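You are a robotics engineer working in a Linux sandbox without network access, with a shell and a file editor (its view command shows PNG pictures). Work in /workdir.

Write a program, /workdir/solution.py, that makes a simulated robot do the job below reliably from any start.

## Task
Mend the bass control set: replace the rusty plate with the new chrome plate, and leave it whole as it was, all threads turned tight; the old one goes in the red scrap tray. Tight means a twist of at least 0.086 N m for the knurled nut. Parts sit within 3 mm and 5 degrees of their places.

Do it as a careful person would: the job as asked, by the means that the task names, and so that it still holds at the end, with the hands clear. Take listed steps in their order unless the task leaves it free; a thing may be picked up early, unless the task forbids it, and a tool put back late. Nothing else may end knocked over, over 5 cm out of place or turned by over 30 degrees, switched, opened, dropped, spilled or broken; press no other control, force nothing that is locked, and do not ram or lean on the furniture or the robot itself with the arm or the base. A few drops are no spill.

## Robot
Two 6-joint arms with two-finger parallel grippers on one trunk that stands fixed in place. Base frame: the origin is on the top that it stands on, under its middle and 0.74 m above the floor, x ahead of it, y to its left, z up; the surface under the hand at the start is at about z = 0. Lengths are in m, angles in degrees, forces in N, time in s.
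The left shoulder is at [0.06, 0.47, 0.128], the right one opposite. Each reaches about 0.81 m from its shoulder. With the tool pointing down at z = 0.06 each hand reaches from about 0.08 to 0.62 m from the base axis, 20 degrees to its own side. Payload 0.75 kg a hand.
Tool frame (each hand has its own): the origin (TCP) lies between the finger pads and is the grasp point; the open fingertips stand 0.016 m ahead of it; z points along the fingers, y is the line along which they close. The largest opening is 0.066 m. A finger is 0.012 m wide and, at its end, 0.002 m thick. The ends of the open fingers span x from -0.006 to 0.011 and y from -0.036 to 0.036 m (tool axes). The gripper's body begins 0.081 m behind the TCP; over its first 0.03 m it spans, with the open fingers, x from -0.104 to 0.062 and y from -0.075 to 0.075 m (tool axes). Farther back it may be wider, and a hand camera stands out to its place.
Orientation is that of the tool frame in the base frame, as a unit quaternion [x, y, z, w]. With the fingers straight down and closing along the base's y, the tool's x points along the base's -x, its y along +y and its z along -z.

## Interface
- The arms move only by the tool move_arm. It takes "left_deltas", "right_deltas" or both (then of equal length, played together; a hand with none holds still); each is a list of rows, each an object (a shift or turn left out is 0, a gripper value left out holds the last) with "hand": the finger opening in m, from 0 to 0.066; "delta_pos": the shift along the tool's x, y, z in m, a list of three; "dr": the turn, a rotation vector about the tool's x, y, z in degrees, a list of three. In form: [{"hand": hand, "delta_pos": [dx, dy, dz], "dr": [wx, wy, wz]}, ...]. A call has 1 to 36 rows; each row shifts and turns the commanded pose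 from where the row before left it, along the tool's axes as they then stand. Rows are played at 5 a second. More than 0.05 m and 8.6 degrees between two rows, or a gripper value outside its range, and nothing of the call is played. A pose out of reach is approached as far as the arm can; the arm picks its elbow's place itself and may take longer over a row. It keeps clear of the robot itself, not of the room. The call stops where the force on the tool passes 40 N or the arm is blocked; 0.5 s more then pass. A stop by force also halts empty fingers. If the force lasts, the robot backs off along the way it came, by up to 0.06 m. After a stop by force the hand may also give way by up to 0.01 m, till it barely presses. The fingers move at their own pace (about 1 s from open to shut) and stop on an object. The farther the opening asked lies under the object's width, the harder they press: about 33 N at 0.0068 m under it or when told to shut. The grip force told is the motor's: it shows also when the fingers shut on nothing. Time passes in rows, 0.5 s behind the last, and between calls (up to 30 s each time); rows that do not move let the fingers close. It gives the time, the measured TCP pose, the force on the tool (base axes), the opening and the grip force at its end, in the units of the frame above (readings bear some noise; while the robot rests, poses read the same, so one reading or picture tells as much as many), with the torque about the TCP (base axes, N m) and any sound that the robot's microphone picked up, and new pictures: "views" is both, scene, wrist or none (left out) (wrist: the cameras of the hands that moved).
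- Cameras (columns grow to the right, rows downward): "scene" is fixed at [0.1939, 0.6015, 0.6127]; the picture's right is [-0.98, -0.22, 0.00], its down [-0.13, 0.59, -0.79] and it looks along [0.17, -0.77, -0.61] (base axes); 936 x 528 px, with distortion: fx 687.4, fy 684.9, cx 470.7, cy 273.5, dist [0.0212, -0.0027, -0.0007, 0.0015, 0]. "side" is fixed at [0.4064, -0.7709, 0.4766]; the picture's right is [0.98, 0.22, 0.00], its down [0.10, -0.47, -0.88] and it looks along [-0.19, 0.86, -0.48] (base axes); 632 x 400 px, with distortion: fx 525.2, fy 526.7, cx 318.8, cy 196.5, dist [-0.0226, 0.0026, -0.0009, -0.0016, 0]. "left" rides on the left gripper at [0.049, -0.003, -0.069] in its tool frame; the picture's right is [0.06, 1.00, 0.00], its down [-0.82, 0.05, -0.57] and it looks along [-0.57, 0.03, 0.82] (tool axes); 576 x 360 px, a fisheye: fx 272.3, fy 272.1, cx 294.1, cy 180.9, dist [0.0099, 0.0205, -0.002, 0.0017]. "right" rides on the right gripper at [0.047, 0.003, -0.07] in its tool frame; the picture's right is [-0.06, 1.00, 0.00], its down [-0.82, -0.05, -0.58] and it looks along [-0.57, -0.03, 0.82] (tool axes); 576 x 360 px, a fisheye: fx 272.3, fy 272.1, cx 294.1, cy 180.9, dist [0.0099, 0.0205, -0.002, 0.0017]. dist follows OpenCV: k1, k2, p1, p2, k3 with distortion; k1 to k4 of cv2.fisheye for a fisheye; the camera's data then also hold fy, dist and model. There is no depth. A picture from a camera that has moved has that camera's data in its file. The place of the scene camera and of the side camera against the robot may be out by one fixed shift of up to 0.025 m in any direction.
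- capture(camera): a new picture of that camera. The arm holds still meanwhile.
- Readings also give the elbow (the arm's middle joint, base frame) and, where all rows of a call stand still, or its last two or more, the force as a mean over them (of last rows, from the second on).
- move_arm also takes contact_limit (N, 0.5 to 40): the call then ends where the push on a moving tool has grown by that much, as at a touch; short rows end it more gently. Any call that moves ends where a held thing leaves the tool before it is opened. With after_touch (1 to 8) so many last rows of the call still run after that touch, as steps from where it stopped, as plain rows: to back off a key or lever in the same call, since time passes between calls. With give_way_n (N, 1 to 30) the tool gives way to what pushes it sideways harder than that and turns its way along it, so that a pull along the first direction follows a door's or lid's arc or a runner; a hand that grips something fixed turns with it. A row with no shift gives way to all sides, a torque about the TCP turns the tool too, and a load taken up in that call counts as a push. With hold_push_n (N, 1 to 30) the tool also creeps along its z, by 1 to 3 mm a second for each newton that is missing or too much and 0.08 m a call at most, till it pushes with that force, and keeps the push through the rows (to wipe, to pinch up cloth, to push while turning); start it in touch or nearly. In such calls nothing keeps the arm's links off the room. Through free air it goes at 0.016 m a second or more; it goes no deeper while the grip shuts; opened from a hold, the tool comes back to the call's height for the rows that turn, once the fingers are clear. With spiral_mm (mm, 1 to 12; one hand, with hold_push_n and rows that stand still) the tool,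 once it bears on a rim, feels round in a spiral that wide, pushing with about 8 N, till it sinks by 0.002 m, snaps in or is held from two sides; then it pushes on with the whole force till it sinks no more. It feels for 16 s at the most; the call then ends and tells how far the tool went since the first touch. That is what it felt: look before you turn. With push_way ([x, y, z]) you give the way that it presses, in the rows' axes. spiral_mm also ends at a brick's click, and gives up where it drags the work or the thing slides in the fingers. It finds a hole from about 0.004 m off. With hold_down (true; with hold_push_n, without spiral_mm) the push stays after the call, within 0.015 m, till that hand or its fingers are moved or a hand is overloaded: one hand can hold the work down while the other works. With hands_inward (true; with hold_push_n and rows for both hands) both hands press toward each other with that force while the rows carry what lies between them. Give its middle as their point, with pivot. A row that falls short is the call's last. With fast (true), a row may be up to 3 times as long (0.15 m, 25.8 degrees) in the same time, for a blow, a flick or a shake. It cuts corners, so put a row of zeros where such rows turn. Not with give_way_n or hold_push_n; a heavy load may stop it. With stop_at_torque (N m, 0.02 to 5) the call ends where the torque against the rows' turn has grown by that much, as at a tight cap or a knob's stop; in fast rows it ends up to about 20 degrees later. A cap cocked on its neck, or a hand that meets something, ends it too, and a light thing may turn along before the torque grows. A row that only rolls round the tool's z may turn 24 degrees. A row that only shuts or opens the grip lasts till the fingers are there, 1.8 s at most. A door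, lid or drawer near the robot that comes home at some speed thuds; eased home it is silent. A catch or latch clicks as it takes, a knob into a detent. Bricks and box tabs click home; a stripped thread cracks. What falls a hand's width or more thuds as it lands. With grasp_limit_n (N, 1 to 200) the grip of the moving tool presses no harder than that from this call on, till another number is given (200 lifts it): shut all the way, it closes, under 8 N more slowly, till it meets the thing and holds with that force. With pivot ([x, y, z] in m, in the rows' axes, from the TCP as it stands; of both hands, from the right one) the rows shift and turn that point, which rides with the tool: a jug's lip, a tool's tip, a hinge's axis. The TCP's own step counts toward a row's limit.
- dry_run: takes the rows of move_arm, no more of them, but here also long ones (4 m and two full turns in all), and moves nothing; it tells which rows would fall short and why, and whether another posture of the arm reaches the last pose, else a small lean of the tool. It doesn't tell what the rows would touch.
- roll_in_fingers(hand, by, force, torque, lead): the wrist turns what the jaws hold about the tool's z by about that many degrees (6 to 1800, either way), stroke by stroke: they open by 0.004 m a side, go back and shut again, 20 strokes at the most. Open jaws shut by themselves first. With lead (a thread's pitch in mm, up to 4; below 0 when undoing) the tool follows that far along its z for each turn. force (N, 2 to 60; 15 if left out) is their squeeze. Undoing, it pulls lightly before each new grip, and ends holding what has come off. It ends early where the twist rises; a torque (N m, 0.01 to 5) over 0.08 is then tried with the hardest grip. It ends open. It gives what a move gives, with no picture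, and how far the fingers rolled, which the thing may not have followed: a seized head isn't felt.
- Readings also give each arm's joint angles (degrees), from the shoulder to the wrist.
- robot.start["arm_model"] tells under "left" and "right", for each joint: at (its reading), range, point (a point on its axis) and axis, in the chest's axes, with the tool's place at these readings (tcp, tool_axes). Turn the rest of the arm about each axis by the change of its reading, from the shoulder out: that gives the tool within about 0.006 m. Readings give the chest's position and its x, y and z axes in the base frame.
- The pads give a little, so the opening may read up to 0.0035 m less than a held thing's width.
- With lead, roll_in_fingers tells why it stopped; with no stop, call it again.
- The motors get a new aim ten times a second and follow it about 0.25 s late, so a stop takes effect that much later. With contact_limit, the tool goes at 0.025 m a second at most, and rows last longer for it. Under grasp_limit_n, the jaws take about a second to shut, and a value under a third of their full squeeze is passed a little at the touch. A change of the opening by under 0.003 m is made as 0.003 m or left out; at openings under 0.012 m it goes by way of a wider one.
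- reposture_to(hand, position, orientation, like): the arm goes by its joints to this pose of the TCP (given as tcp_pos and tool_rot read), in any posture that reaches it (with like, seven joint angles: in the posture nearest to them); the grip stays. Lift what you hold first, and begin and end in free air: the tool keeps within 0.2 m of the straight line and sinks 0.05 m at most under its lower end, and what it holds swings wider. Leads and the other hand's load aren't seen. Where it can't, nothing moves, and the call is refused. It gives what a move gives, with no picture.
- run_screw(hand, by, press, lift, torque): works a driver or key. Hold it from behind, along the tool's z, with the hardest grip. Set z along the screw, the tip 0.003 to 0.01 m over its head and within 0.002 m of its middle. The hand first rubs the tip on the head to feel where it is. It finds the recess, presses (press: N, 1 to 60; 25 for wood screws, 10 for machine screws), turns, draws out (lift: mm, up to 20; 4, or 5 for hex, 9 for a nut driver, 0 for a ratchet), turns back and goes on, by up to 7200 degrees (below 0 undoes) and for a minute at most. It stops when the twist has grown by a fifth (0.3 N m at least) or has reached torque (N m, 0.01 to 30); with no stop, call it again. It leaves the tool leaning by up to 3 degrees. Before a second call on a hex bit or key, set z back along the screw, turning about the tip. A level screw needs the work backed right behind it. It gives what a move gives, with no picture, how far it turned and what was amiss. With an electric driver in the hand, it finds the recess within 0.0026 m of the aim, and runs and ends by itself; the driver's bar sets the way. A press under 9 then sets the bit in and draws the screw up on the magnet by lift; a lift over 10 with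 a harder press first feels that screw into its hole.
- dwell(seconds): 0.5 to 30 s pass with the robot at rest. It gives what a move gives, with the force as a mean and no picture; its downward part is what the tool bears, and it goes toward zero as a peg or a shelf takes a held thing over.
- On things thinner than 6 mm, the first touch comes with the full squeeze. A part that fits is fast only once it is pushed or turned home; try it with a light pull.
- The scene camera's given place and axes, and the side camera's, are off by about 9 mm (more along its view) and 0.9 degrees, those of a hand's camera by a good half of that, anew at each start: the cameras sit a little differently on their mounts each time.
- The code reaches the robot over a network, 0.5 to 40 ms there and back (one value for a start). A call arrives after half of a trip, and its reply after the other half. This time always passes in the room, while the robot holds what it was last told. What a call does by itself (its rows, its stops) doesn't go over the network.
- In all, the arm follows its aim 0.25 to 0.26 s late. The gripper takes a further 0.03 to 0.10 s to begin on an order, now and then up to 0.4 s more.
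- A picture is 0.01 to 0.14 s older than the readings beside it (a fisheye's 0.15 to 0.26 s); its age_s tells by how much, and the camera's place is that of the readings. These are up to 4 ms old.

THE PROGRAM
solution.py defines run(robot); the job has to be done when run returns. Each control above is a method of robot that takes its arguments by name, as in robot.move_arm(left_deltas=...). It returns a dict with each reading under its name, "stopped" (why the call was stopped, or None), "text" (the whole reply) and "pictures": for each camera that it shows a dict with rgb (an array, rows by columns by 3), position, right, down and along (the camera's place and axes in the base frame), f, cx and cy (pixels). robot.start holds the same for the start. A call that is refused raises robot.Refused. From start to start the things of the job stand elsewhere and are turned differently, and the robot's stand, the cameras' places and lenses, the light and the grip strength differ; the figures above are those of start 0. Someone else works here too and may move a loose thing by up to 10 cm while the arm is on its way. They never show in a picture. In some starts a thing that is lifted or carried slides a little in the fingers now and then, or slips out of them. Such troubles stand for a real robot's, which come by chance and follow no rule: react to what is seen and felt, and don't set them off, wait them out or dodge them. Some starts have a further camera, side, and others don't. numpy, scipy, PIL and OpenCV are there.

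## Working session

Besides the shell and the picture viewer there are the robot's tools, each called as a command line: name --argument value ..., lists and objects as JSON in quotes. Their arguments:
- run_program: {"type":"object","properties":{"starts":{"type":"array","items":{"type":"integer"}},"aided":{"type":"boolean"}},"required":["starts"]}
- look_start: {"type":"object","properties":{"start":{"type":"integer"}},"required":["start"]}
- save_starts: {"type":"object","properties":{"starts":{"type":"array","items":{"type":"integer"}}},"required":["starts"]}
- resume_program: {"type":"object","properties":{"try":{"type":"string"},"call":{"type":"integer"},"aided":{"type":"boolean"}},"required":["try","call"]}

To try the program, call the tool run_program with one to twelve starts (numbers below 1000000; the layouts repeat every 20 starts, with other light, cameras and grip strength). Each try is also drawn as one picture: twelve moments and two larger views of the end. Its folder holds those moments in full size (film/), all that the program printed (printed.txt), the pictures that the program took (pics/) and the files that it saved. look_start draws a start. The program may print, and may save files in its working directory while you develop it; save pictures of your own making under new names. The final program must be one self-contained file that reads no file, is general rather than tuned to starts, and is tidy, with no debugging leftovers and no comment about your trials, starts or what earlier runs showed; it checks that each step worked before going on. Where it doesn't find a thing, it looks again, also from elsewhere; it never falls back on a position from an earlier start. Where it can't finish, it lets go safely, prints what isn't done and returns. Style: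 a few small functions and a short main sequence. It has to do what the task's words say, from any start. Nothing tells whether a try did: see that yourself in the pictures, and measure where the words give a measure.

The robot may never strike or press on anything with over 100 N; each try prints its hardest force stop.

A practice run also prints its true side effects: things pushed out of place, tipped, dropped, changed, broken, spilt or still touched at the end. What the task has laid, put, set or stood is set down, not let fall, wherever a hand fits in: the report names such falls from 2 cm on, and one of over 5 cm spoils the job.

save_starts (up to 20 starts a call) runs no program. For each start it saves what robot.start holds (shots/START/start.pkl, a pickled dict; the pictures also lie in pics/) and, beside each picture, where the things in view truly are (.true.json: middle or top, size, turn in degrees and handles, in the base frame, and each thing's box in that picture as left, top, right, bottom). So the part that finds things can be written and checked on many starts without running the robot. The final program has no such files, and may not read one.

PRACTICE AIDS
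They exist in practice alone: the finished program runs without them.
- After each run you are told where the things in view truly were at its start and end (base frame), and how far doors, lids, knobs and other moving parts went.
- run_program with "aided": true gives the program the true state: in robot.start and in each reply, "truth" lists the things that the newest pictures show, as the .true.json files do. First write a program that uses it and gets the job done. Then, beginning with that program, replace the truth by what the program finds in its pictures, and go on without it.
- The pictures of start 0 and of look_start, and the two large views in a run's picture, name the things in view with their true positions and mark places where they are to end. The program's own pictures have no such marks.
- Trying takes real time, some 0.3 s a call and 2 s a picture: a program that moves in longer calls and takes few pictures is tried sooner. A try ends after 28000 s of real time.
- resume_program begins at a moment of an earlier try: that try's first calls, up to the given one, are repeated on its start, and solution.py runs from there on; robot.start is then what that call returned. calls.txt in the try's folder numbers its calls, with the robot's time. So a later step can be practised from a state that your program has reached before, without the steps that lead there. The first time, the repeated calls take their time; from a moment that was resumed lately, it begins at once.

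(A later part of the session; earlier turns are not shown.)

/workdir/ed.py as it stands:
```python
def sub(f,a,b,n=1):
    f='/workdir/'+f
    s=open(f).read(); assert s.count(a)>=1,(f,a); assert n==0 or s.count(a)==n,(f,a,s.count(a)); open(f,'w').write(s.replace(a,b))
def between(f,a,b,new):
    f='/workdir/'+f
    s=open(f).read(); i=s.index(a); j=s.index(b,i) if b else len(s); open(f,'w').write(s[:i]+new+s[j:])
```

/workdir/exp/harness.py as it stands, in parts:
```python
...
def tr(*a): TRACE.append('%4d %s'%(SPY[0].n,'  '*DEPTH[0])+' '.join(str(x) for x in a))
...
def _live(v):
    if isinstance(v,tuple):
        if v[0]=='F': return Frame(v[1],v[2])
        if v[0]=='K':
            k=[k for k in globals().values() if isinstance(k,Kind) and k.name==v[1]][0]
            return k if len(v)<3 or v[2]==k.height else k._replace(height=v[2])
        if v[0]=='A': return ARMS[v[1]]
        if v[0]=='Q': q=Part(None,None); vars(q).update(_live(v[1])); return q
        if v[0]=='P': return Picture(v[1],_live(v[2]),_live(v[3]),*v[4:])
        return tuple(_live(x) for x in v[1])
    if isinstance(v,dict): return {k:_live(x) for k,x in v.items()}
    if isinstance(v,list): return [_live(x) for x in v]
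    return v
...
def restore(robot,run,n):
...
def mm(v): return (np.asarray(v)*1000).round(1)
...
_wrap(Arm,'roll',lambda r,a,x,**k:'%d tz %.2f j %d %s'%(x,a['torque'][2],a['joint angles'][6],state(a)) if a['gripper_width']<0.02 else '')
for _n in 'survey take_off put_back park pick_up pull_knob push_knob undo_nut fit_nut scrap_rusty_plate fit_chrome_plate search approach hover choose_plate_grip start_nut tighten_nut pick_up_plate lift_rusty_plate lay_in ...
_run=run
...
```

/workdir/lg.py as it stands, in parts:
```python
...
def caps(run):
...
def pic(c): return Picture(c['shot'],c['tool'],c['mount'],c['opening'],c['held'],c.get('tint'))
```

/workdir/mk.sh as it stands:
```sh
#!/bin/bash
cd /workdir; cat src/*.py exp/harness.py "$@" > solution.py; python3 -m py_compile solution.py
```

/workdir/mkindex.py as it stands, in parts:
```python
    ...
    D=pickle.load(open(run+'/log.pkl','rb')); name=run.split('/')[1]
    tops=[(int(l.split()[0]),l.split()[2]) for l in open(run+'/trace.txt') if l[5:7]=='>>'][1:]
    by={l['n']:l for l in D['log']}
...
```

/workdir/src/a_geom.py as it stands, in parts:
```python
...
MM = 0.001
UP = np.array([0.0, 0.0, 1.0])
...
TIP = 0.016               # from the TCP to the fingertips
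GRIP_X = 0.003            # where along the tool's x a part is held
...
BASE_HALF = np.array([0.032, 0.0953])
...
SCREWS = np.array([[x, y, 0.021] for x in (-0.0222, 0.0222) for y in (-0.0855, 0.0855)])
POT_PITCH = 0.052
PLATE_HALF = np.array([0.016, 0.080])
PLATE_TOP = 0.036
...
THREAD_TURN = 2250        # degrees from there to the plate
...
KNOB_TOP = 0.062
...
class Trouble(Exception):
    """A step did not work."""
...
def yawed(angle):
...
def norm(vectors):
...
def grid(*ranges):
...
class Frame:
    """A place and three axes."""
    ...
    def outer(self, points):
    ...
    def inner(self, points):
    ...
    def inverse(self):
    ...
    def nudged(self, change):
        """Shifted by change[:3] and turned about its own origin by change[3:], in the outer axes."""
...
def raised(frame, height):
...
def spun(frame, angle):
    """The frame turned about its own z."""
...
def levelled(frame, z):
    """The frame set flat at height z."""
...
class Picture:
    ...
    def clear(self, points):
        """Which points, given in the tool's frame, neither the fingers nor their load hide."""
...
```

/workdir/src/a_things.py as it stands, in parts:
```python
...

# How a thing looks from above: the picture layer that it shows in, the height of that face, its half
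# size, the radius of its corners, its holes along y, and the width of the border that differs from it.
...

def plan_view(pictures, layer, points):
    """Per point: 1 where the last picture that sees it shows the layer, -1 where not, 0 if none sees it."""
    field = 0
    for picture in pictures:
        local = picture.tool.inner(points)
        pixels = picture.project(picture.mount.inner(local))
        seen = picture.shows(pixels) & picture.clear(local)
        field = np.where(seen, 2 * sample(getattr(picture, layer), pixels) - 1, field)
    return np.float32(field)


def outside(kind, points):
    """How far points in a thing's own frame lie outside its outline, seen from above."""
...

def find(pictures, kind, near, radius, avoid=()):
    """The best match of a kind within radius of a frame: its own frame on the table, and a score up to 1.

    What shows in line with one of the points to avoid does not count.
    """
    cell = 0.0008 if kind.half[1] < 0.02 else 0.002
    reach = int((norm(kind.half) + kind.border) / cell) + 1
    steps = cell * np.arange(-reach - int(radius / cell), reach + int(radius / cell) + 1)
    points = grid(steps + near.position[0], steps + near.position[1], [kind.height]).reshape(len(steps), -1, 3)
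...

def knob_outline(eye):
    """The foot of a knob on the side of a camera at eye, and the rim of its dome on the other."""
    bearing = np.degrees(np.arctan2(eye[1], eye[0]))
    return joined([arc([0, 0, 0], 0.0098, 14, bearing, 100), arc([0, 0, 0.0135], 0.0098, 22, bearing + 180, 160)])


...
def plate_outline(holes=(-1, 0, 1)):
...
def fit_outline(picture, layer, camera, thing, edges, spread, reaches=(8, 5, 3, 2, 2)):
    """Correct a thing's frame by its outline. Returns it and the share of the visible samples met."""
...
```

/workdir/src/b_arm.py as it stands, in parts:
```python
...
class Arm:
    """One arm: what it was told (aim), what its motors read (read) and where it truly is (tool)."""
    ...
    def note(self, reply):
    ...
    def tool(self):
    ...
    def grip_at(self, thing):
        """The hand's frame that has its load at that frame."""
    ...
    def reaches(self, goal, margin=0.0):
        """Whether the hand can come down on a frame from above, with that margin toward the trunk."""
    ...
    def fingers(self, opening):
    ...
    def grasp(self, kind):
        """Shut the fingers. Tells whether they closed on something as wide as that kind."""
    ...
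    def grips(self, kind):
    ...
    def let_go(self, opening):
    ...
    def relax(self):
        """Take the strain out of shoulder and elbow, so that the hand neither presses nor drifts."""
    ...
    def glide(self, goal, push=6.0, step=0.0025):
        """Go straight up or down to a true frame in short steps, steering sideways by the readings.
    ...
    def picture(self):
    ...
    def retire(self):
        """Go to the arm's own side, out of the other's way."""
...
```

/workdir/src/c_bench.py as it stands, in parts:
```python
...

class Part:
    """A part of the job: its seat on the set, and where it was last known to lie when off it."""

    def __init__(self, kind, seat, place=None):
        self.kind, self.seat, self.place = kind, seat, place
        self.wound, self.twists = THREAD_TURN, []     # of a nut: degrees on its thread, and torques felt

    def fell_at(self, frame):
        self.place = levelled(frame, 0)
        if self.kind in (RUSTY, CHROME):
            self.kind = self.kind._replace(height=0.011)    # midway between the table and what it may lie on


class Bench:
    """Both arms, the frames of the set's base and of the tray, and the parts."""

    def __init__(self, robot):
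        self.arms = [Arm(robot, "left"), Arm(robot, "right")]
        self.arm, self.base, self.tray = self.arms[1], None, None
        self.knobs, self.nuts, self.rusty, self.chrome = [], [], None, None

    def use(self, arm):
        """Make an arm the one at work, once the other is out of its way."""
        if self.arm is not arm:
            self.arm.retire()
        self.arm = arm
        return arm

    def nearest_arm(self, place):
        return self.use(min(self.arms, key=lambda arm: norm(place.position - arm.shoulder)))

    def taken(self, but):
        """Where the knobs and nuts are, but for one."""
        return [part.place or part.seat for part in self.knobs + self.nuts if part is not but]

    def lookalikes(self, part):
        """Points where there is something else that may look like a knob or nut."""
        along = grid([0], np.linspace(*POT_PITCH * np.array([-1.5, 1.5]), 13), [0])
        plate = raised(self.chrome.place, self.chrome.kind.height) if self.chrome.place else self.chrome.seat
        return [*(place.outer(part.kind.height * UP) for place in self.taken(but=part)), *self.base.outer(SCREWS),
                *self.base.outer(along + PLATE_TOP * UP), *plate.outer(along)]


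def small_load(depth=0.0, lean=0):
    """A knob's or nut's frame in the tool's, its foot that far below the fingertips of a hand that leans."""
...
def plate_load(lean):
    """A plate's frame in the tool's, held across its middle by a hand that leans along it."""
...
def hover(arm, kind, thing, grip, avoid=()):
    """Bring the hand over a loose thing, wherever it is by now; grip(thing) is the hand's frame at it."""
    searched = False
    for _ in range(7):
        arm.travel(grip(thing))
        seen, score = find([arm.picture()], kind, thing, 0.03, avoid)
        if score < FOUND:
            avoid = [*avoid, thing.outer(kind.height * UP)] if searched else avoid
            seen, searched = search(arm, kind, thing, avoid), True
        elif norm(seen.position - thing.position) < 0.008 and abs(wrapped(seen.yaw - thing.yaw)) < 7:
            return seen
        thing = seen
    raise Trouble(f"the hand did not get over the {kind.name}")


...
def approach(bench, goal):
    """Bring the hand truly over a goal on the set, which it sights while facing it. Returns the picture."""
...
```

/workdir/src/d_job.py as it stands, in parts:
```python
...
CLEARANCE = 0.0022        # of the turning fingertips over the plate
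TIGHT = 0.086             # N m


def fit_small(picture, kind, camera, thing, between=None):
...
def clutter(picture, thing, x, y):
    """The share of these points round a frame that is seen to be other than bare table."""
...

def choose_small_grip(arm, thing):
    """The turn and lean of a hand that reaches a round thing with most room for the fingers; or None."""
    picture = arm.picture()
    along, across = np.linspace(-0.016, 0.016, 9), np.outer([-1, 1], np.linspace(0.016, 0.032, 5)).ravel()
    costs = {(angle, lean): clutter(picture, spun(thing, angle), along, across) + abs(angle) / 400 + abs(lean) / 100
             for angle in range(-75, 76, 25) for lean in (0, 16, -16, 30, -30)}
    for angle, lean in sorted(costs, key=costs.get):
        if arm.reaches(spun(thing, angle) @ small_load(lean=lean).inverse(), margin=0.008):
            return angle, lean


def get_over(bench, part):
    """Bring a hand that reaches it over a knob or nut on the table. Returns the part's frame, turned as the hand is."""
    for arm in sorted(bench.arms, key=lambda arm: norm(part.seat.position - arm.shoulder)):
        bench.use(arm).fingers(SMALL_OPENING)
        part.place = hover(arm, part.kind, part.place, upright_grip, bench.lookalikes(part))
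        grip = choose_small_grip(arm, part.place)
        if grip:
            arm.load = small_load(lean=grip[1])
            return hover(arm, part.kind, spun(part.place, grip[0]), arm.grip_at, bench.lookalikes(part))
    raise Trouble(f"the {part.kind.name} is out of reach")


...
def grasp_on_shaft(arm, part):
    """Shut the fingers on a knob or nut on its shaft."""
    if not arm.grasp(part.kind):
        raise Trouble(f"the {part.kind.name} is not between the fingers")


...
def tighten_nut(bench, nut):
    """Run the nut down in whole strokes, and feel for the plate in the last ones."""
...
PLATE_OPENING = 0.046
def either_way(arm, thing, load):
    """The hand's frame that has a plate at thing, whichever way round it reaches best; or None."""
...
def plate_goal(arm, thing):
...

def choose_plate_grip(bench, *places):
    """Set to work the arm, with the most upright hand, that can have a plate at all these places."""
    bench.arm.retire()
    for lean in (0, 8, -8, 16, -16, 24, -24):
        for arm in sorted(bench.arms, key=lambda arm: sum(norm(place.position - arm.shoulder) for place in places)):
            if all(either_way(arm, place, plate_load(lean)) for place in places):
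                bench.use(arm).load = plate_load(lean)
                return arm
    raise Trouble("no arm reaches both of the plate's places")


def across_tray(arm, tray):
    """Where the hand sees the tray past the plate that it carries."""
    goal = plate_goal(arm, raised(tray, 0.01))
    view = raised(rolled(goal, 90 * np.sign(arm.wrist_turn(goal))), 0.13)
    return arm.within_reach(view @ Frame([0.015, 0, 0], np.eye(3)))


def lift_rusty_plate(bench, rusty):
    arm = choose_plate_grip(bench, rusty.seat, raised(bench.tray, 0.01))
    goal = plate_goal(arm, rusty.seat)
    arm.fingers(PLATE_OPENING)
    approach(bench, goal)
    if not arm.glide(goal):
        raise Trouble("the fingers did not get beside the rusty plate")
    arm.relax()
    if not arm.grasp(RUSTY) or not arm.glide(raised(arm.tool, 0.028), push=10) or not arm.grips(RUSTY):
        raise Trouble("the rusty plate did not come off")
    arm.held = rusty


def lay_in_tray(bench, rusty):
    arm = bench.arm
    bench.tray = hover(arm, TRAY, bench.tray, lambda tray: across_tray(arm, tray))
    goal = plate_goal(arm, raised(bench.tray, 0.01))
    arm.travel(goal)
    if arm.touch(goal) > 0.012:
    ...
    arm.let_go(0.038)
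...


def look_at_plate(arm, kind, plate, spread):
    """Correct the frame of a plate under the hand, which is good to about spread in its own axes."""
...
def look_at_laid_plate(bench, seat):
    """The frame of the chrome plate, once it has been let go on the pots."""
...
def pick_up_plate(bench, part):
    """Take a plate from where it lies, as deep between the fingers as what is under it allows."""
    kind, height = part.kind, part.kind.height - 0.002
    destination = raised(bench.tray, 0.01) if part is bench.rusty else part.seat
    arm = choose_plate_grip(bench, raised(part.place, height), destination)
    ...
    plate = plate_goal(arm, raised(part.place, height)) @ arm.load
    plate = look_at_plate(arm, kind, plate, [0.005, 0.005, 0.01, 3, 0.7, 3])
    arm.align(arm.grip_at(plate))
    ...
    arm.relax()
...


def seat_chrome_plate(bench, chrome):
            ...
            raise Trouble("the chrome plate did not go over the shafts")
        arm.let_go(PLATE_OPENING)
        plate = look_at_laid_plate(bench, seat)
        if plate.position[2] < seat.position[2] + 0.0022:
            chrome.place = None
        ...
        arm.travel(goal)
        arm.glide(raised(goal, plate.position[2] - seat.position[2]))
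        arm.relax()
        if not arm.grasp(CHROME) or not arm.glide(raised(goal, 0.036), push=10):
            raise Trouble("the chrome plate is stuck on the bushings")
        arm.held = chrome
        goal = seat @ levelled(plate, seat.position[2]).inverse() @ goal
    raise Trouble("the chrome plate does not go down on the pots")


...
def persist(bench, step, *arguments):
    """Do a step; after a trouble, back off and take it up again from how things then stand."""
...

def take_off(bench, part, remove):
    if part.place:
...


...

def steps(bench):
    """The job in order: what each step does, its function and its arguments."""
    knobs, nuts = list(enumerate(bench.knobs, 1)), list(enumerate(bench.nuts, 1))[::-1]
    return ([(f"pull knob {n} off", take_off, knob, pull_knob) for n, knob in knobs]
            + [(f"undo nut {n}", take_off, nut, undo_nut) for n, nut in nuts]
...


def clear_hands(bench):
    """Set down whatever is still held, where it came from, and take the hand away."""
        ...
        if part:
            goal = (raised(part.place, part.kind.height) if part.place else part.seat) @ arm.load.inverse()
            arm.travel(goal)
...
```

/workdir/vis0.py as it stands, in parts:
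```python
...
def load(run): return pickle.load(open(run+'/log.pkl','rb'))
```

```bash
cd /workdir && python3 - <<'E'
from ed import *
between('src/a_things.py','# How a thing looks','def plan_view','''# How a thing looks from above: the picture layer that it shows in, the height of that face, its half size, the
# radius of its corners, the width of the border that differs from it, its holes along y, the levels it may lie at.
Kind = namedtuple("Kind", "name layer height half corner border holes levels", defaults=((), (0,)))
BASE = Kind("control set", "wood", 0.015, BASE_HALF, 0.003, 0.015)
TRAY = Kind("scrap tray", "red", 0.024, (0.0425, 0.105), 0.012, 0.015)
RUSTY = Kind("rusty plate", "wood", 0.002, PLATE_HALF, 0.016, 0.008, (), (0, 0.009, 0.018))
CHROME = Kind("chrome plate", "metal", 0.002, PLATE_HALF, 0.016, 0.012, (-POT_PITCH, 0, POT_PITCH), (0.018, 0.009, 0))
NUT = Kind("nut", "ring", 0.006, (0.0083, 0.0083), 0.0083, 0.004, (0,))
KNOB = Kind("knob", "black", 0.010, (0.010, 0.010), 0.010, 0.007)


''')
between('src/a_things.py','def find(','def knob_outline','''def matches(pictures, kind, level, near, radius, avoid):
    """For each turn of a thing that lies at that level: its frame where it fits the pictures best, and a score."""
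    cell, face = 0.0008 if kind.half[1] < 0.02 else 0.002, level + kind.height
    reach = int((norm(kind.half) + kind.border) / cell) + 1
    steps = cell * np.arange(-reach - int(radius / cell), reach + int(radius / cell) + 1)
    points = grid(steps + near.position[0], steps + near.position[1], [face]).reshape(len(steps), -1, 3)
    field = plan_view(pictures, kind.layer, points)
    seen, least_seen = np.float32(field != 0), 0.3 if np.any(pictures[0].held) else 0.7
    pale, around = np.float32(plan_view(pictures, "metal", points) > 0), 2 * (int(0.1 / cell),)
    on_leaflet = cv2.blur(pale, around) > 0.55 * cv2.blur(seen, around)
    allowed = np.uint8((norm(points[..., :2] - near.position[:2]) <= radius) & ~on_leaflet)
    for eye in ((picture.tool @ picture.mount).position for picture in pictures):
        for point in avoid:
            behind = eye + (point - eye) * (eye[2] - face) / (eye[2] - point[2])
            cv2.circle(allowed, np.int32((behind - points[0, 0])[:2] / cell).tolist(), int(0.014 / cell), 0, -1)
    steps = cell * np.arange(-reach, reach + 1)
    for yaw in near.yaw + (np.arange(-90, 90, 3) if kind.half[0] != kind.half[1] else np.zeros(1)):
        local = grid(steps, steps, [0]).reshape(len(steps), -1, 3) @ yawed(yaw)
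        distance = outside(kind, local)
        to_hole = np.min([norm(local - [0, y, 0]) for y in kind.holes] + [np.ones_like(distance)], axis=0)
        zones = [(1, (distance < 0) & (to_hole > 0.0052)), (-1, (distance > cell) & (distance < kind.border)),
                 (-1, to_hole < 0.004)]
        shares = [(sign, zone / zone.sum()) for sign, zone in zones if zone.any()]
        means = [sign * cv2.filter2D(field, -1, share) / np.maximum(cv2.filter2D(seen, -1, share), least_seen)
                 for sign, share in shares]
        scores = np.where(allowed, (np.min(means, axis=0) + np.mean(means[:2], axis=0)) / 2, -1)
        yield Frame(points.reshape(-1, 3)[scores.argmax()] - kind.height * UP, yawed(yaw)), scores.max()


def find(pictures, kind, near, radius, avoid=()):
    """The best match of a kind within radius of a frame: the frame of its foot, and a score up to 1.

    What shows in line with one of the points to avoid does not count.
    """
    return max((match for level in kind.levels for match in matches(pictures, kind, level, near, radius, avoid)),
               key=lambda match: match[1])


''')
between('src/c_bench.py','class Part:','class Bench:','''class Part:
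    """A part of the job: its seat on the set, and where it was last known to lie when off it."""

    def __init__(self, kind, seat, place=None):
        self.kind, self.seat, self.place = kind, seat, place
        self.over_seat = False                        # whether it may have fallen back on its shaft
        self.wound, self.twists = THREAD_TURN, []     # of a nut: degrees on its thread, and torques felt

    def fell_at(self, frame):
        self.place = levelled(frame, 0)
        self.over_seat = norm((frame.position - self.seat.position)[:2]) < 0.02


''')
sub('src/c_bench.py','''        plate = raised(self.chrome.place, self.chrome.kind.height) if self.chrome.place else self.chrome.seat
        return [*(place.outer(part.kind.height * UP) for place in self.taken(but=part)), *self.base.outer(SCREWS),
                *self.base.outer(along + PLATE_TOP * UP), *plate.outer(along)]''',
'''        return [*(place.outer(part.kind.height * UP) for place in self.taken(but=part)), *self.base.outer(SCREWS),
                *self.base.outer(along + PLATE_TOP * UP), *(self.chrome.place or self.chrome.seat).outer(along)]''')
sub('src/c_bench.py','elif norm(seen.position - thing.position) < 0.008 and','elif norm((seen.position - thing.position)[:2]) < 0.008 and')
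sub('src/d_job.py','''    """Shut the fingers on a knob or nut on its shaft."""
    if not arm.grasp(part.kind):
        raise Trouble(f"the {part.kind.name} is not between the fingers")
''','''    """Shut the fingers on a part that is on the set."""
    if not arm.grasp(part.kind):
        raise Trouble(f"the {part.kind.name} is not between the fingers")
    part.place = None
''')
between('src/d_job.py','def choose_plate_grip','def across_tray','''def choose_plate_grip(bench, part, place):
    """Set to work the arm, with the most upright hand, that can bring a plate from there to where it belongs."""
    places = place, bench.tray if part is bench.rusty else part.seat
    bench.arm.retire()
    for lean in (0, 8, -8, 16, -16, 24, -24):
        for arm in sorted(bench.arms, key=lambda arm: sum(norm(place.position - arm.shoulder) for place in places)):
            if all(either_way(arm, place, plate_load(lean)) for place in places):
                bench.use(arm).load = plate_load(lean)
                arm.fingers(PLATE_OPENING)
                return arm
    raise Trouble("no arm reaches both of the plate's places")


''')
sub('src/d_job.py','bench.tray if part is bench.rusty else','raised(bench.tray, 0.01) if part is bench.rusty else')
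between('src/d_job.py','def lift_rusty_plate','def lay_in_tray','''def pull_plate(arm, part, goal, height):
    """Take a plate that lies on the pots with the hand at goal, and draw it up over the shafts to that height."""
    if not arm.glide(goal) and arm.tool.position[2] > goal.position[2] + 0.006:
        raise Trouble(f"the fingers did not get beside the {part.kind.name}")
    arm.relax()
    grasp_on_shaft(arm, part)
    if not arm.glide(raised(arm.tool, height), push=18) or not arm.grips(part.kind):
        raise Trouble(f"the {part.kind.name} did not come off")
    arm.held = part


def lift_plate(bench, part):
    arm = choose_plate_grip(bench, part, part.seat)
    goal = plate_goal(arm, part.seat)
    approach(bench, goal)
    pull_plate(arm, part, goal, 0.028)


''')
between('src/d_job.py','    kind, height = part.kind, part.kind.height - 0.002','    plate = look_at_plate(arm, kind, plate, [0.005','''    arm, kind = choose_plate_grip(bench, part, part.place), part.kind
    part.place = hover(arm, kind, part.place, lambda plate: plate_goal(arm, plate))
    plate = plate_goal(arm, part.place) @ arm.load
''')
sub('src/d_job.py','''        arm.let_go(PLATE_OPENING)
        plate = look_at_laid_plate(bench, seat)
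''','''        chrome.fell_at(seat)
        arm.let_go(PLATE_OPENING)
        plate = look_at_laid_plate(bench, seat)
''')
sub('src/d_job.py','''        arm.glide(raised(goal, plate.position[2] - seat.position[2]))
        arm.relax()
        if not arm.grasp(CHROME) or not arm.glide(raised(goal, 0.036), push=10):
            raise Trouble("the chrome plate is stuck on the bushings")
        arm.held = chrome
''','''        pull_plate(arm, chrome, raised(goal, plate.position[2] - seat.position[2]), 0.028)
''')
between('src/d_job.py','def take_off','def steps','''def take(bench, part):
    """Get a part into the hand, from where it lies or from its seat. One that fell over that is sought there first."""
    off_seat, off_table = {"knob": (pull_knob, pick_up), "nut": (undo_nut, pick_up)}.get(
        part.kind.name, (lift_plate, pick_up_plate))
    if bench.arm.held is not part:
        seated, part.over_seat = part.over_seat or not part.place, False
        (off_seat if seated else off_table)(bench, part)


def carry(bench, part, put):
    take(bench, part)
    put(bench, part)


def fit_nut(bench, nut):
    """Start a nut and tighten it; one that has been spinning without getting tight is started afresh."""
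    if nut.wound >= 2 * THREAD_TURN:
        nut.wound = THREAD_TURN
        carry(bench, nut, park)
    if nut.place:
        carry(bench, nut, start_nut)
    tighten_nut(bench, nut)


''')
between('src/d_job.py','    return ([(f"pull knob','def clear_hands','''    return ([(f"pull knob {n} off", carry, knob, park) for n, knob in knobs]
            + [(f"undo nut {n}", carry, nut, park) for n, nut in nuts]
            + [("lay the rusty plate in the tray", carry, bench.rusty, lay_in_tray)]
            + [("fit the chrome plate", carry, bench.chrome, seat_chrome_plate)]
            + [(f"fit and tighten nut {n}", fit_nut, nut) for n, nut in nuts]
            + [(f"push knob {n} on", carry, knob, push_knob) for n, knob in knobs])


''')
sub('src/d_job.py','goal = (raised(part.place, part.kind.height) if part.place else part.seat) @ arm.load.inverse()','goal = arm.grip_at(part.place or part.seat)')
sub('exp/harness.py',"survey take_off put_back park","survey carry park")
sub('exp/harness.py',"lift_rusty_plate lay_in_tray","lift_plate lay_in_tray")
sub('exp/harness.py',"""            k=[k for k in globals().values() if isinstance(k,Kind) and k.name==v[1]][0]
            return k if len(v)<3 or v[2]==k.height else k._replace(height=v[2])""","""            return [k for k in globals().values() if isinstance(k,Kind) and k.name==v[1]][0]""")
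E
cat > t_lvl.py <<'E'
from lg import *
import time
for run in sys.argv[1:]:
    C,D=caps(run); L=open(run+'/trace.txt').read().split('\n')
    i=[k for k,l in enumerate(L) if '>> pick_up_plate' in l][0]
    l=[l for l in L[i:] if 'find chrome' in l][0]; n=int(l.split()[0]); c=[c for c in C if c['n']==n][0]
    v=l.replace('[',' ').replace(']',' ').split(); near=Frame([float(v[5])*MM,float(v[6])*MM,0],yawed(float(v[10])))
    p=pic(c); out=[]
    class A: pass
    for level in CHROME.levels:
        f,s=max(matches([p],CHROME,level,near,0.03,()),key=lambda m:m[1])
        cam=f.inverse()@p.tool@p.mount
        seen,met=fit_outline(p,p.blue,cam,Frame(np.zeros(3),np.eye(3)),plate_outline(),[0.005,0.005,0.01,3,0.7,3],(14,14,10,6,3,2,2))
        out.append('%.2f z %.1f q %.2f'%(s,(f@seen).position[2]*1e3,met))
    print(run[-7:],' | '.join(out))
E
python3 t_lvl.py runs/039_*
```

```text
start42 0.94 z 18.1 q 0.98 | 0.71 z 17.9 q 0.98 | 0.47 z 17.8 q 0.96
start43 0.90 z 16.8 q 0.99 | 0.90 z 16.7 q 0.99 | 0.57 z 16.6 q 0.99
start44 0.89 z 19.0 q 1.00 | 0.88 z 18.9 q 1.00 | 0.74 z 18.8 q 1.00
start45 0.91 z 18.3 q 0.88 | 0.78 z 18.2 q 0.88 | 0.57 z 18.2 q 0.89
start46 0.88 z 16.9 q 0.97 | 0.89 z 16.7 q 0.97 | 0.83 z 16.6 q 0.97
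start47 0.93 z 17.7 q 1.00 | 0.79 z 17.7 q 1.00 | 0.49 z 17.7 q 1.00
start48 0.93 z 18.1 q 0.96 | 0.91 z 18.0 q 0.96 | 0.75 z 17.9 q 0.96
start49 0.93 z 19.4 q 0.99 | 0.94 z 19.3 q 0.99 | 0.84 z 19.2 q 0.99
start50 0.95 z 19.7 q 0.95 | 0.67 z 19.7 q 0.95 | 0.39 z 19.7 q 0.95
start51 0.91 z 20.4 q 0.84 | 0.69 z 20.3 q 0.84 | 0.41 z 20.0 q 0.84
start52 0.86 z 17.7 q 0.85 | 0.62 z 17.6 q 0.85 | 0.50 z 17.5 q 0.85
start53 0.71 z 19.3 q 0.92 | 0.66 z 19.2 q 0.92 | 0.51 z 19.1 q 0.91
```

```bash
cd /workdir && python3 - <<'E'
from ed import *
between('src/d_job.py','def choose_small_grip','def get_over','''def choose_small_grip(bench, thing):
    """The turn and lean of a hand that reaches a round thing with most room for the fingers; or None."""
    picture = bench.arm.picture()
    along, across = np.linspace(-0.016, 0.016, 9), np.outer([-1, 1], np.linspace(0.016, 0.032, 5)).ravel()
    costs = {(angle, lean): clutter(picture, spun(thing, angle), along, across) + abs(angle) / 400 + abs(lean) / 100
             for angle in range(-75, 76, 25) for lean in (0, 16, -16, 30, -30)}
    for angle, lean in sorted(costs, key=costs.get):
        goal = spun(thing, angle) @ small_load(lean=lean).inverse()
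        body = bench.base.inner(goal.outer(BODY))
        if (body[outside(BASE, body) < 0, 2] > KNOB_TOP + 0.005).all() and bench.arm.reaches(goal, margin=0.008):
            return angle, lean


''')
sub('src/d_job.py','grip = choose_small_grip(arm, part.place)','grip = choose_small_grip(bench, part.place)')
sub('src/d_job.py','TIGHT = 0.086             # N m\n','''TIGHT = 0.086             # N m
BODY = grid(np.linspace(-0.104, 0.062, 18), np.linspace(-0.075, 0.075, 16), [-0.07])    # the gripper's front
''')
E
cat > exp/drop2.py <<'E'

def resume(robot):
    idx=_pk.load(open('/workdir/index.pkl','rb')); r=robot.dwell(seconds=0.5)
    def d(v): return abs(v[1]-r['time'])*1e-4+(norm(np.array(v[2])-r['left_tcp_pos'])+norm(np.array(v[3])-r['right_tcp_pos']) if v[2] else 0.01)
    (run,n),v=min(idx.items(),key=lambda kv:d(kv[1]))
    b=restore(robot,run,n)
    for p in b.knobs+b.nuts+[b.rusty,b.chrome]: vars(p).setdefault('over_seat',False)
    return b,v[0],run
def tell(robot,arm,name,near=None):
    robot.dwell(seconds=1.5)
    T=robot.capture(camera='scene').get('truth',[])+robot.capture(camera=arm.side).get('truth',[])
    L=[(mm(np.array(c)-near).round().astype(int).tolist(),int(t['tilt'])) for c,t in {tuple(t['centre']):t for t in T if t['name'].endswith(name)}.items()]
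    old=tell.last.get(name,[]); L.sort(key=lambda x:norm(np.array(x[0][:2])))
    return L[:1]
tell.last={}
PLAN={}
_play=Arm.play
def _play2(arm,rows,aim,**o):
    if PLAN.get('s') and arm.held:
        rows=[dict(r) for r in rows]
        for i,r in enumerate(rows):
            PLAN['s'][0]-=norm(np.array(r.get('delta_pos',[0,0,0.])))
            if PLAN['s'][0]<0:
                name=arm.held.kind.name; del PLAN['s'][0]
                r['hand']=min(arm['gripper_width']+0.007,0.066); rest=rows[i+1:i+3]; rest+=[{}]*(2-len(rest))
                arm.note(arm.robot.move_arm(**{arm.side+'_deltas':(rows[:i+1]+rest)[-36:]},**o)); arm.aim=arm.read.nudged(-arm.sag)
                tip=arm.tool.outer([GRIP_X,0,TIP])
                m=('DROP',arm.robot.n,name,int(tip[2]*1e3),*tell(arm.robot,arm,name,tip*[1,1,0])); print(*m); tr(*m)
                return _play(arm,[{'hand':0},{},{}],arm.aim)
    return _play(arm,rows,aim,**o)
Arm.play=_play2
def with_drops(bench,drops,first=0,last=None):
    for i,(name,*step) in list(enumerate(steps(bench)))[first:last]:
        PLAN['s']=[s*MM for s in drops.get(i,[])]
        persist(bench,*step)
    PLAN.clear(); bench.arm.retire()
E
cat > exp/drop4.py <<'E'

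def main(robot):
    bench=Bench(robot); persist(bench,survey); rng=np.random.default_rng(); u=rng.uniform
    drops={rng.integers(0,3):[u(1,8)],rng.integers(3,6):[u(8,40)],6:[u(2,36)],7:[u(20,60),u(20,60)],rng.integers(8,11):[u(12,50)],rng.integers(11,14):[u(12,40)]}
    try: with_drops(bench,drops)
    except Trouble as e: print('GAVE UP',e); clear_hands(bench)
E
./mk.sh exp/drop2.py exp/drop4.py
```

```text
(no output)
```

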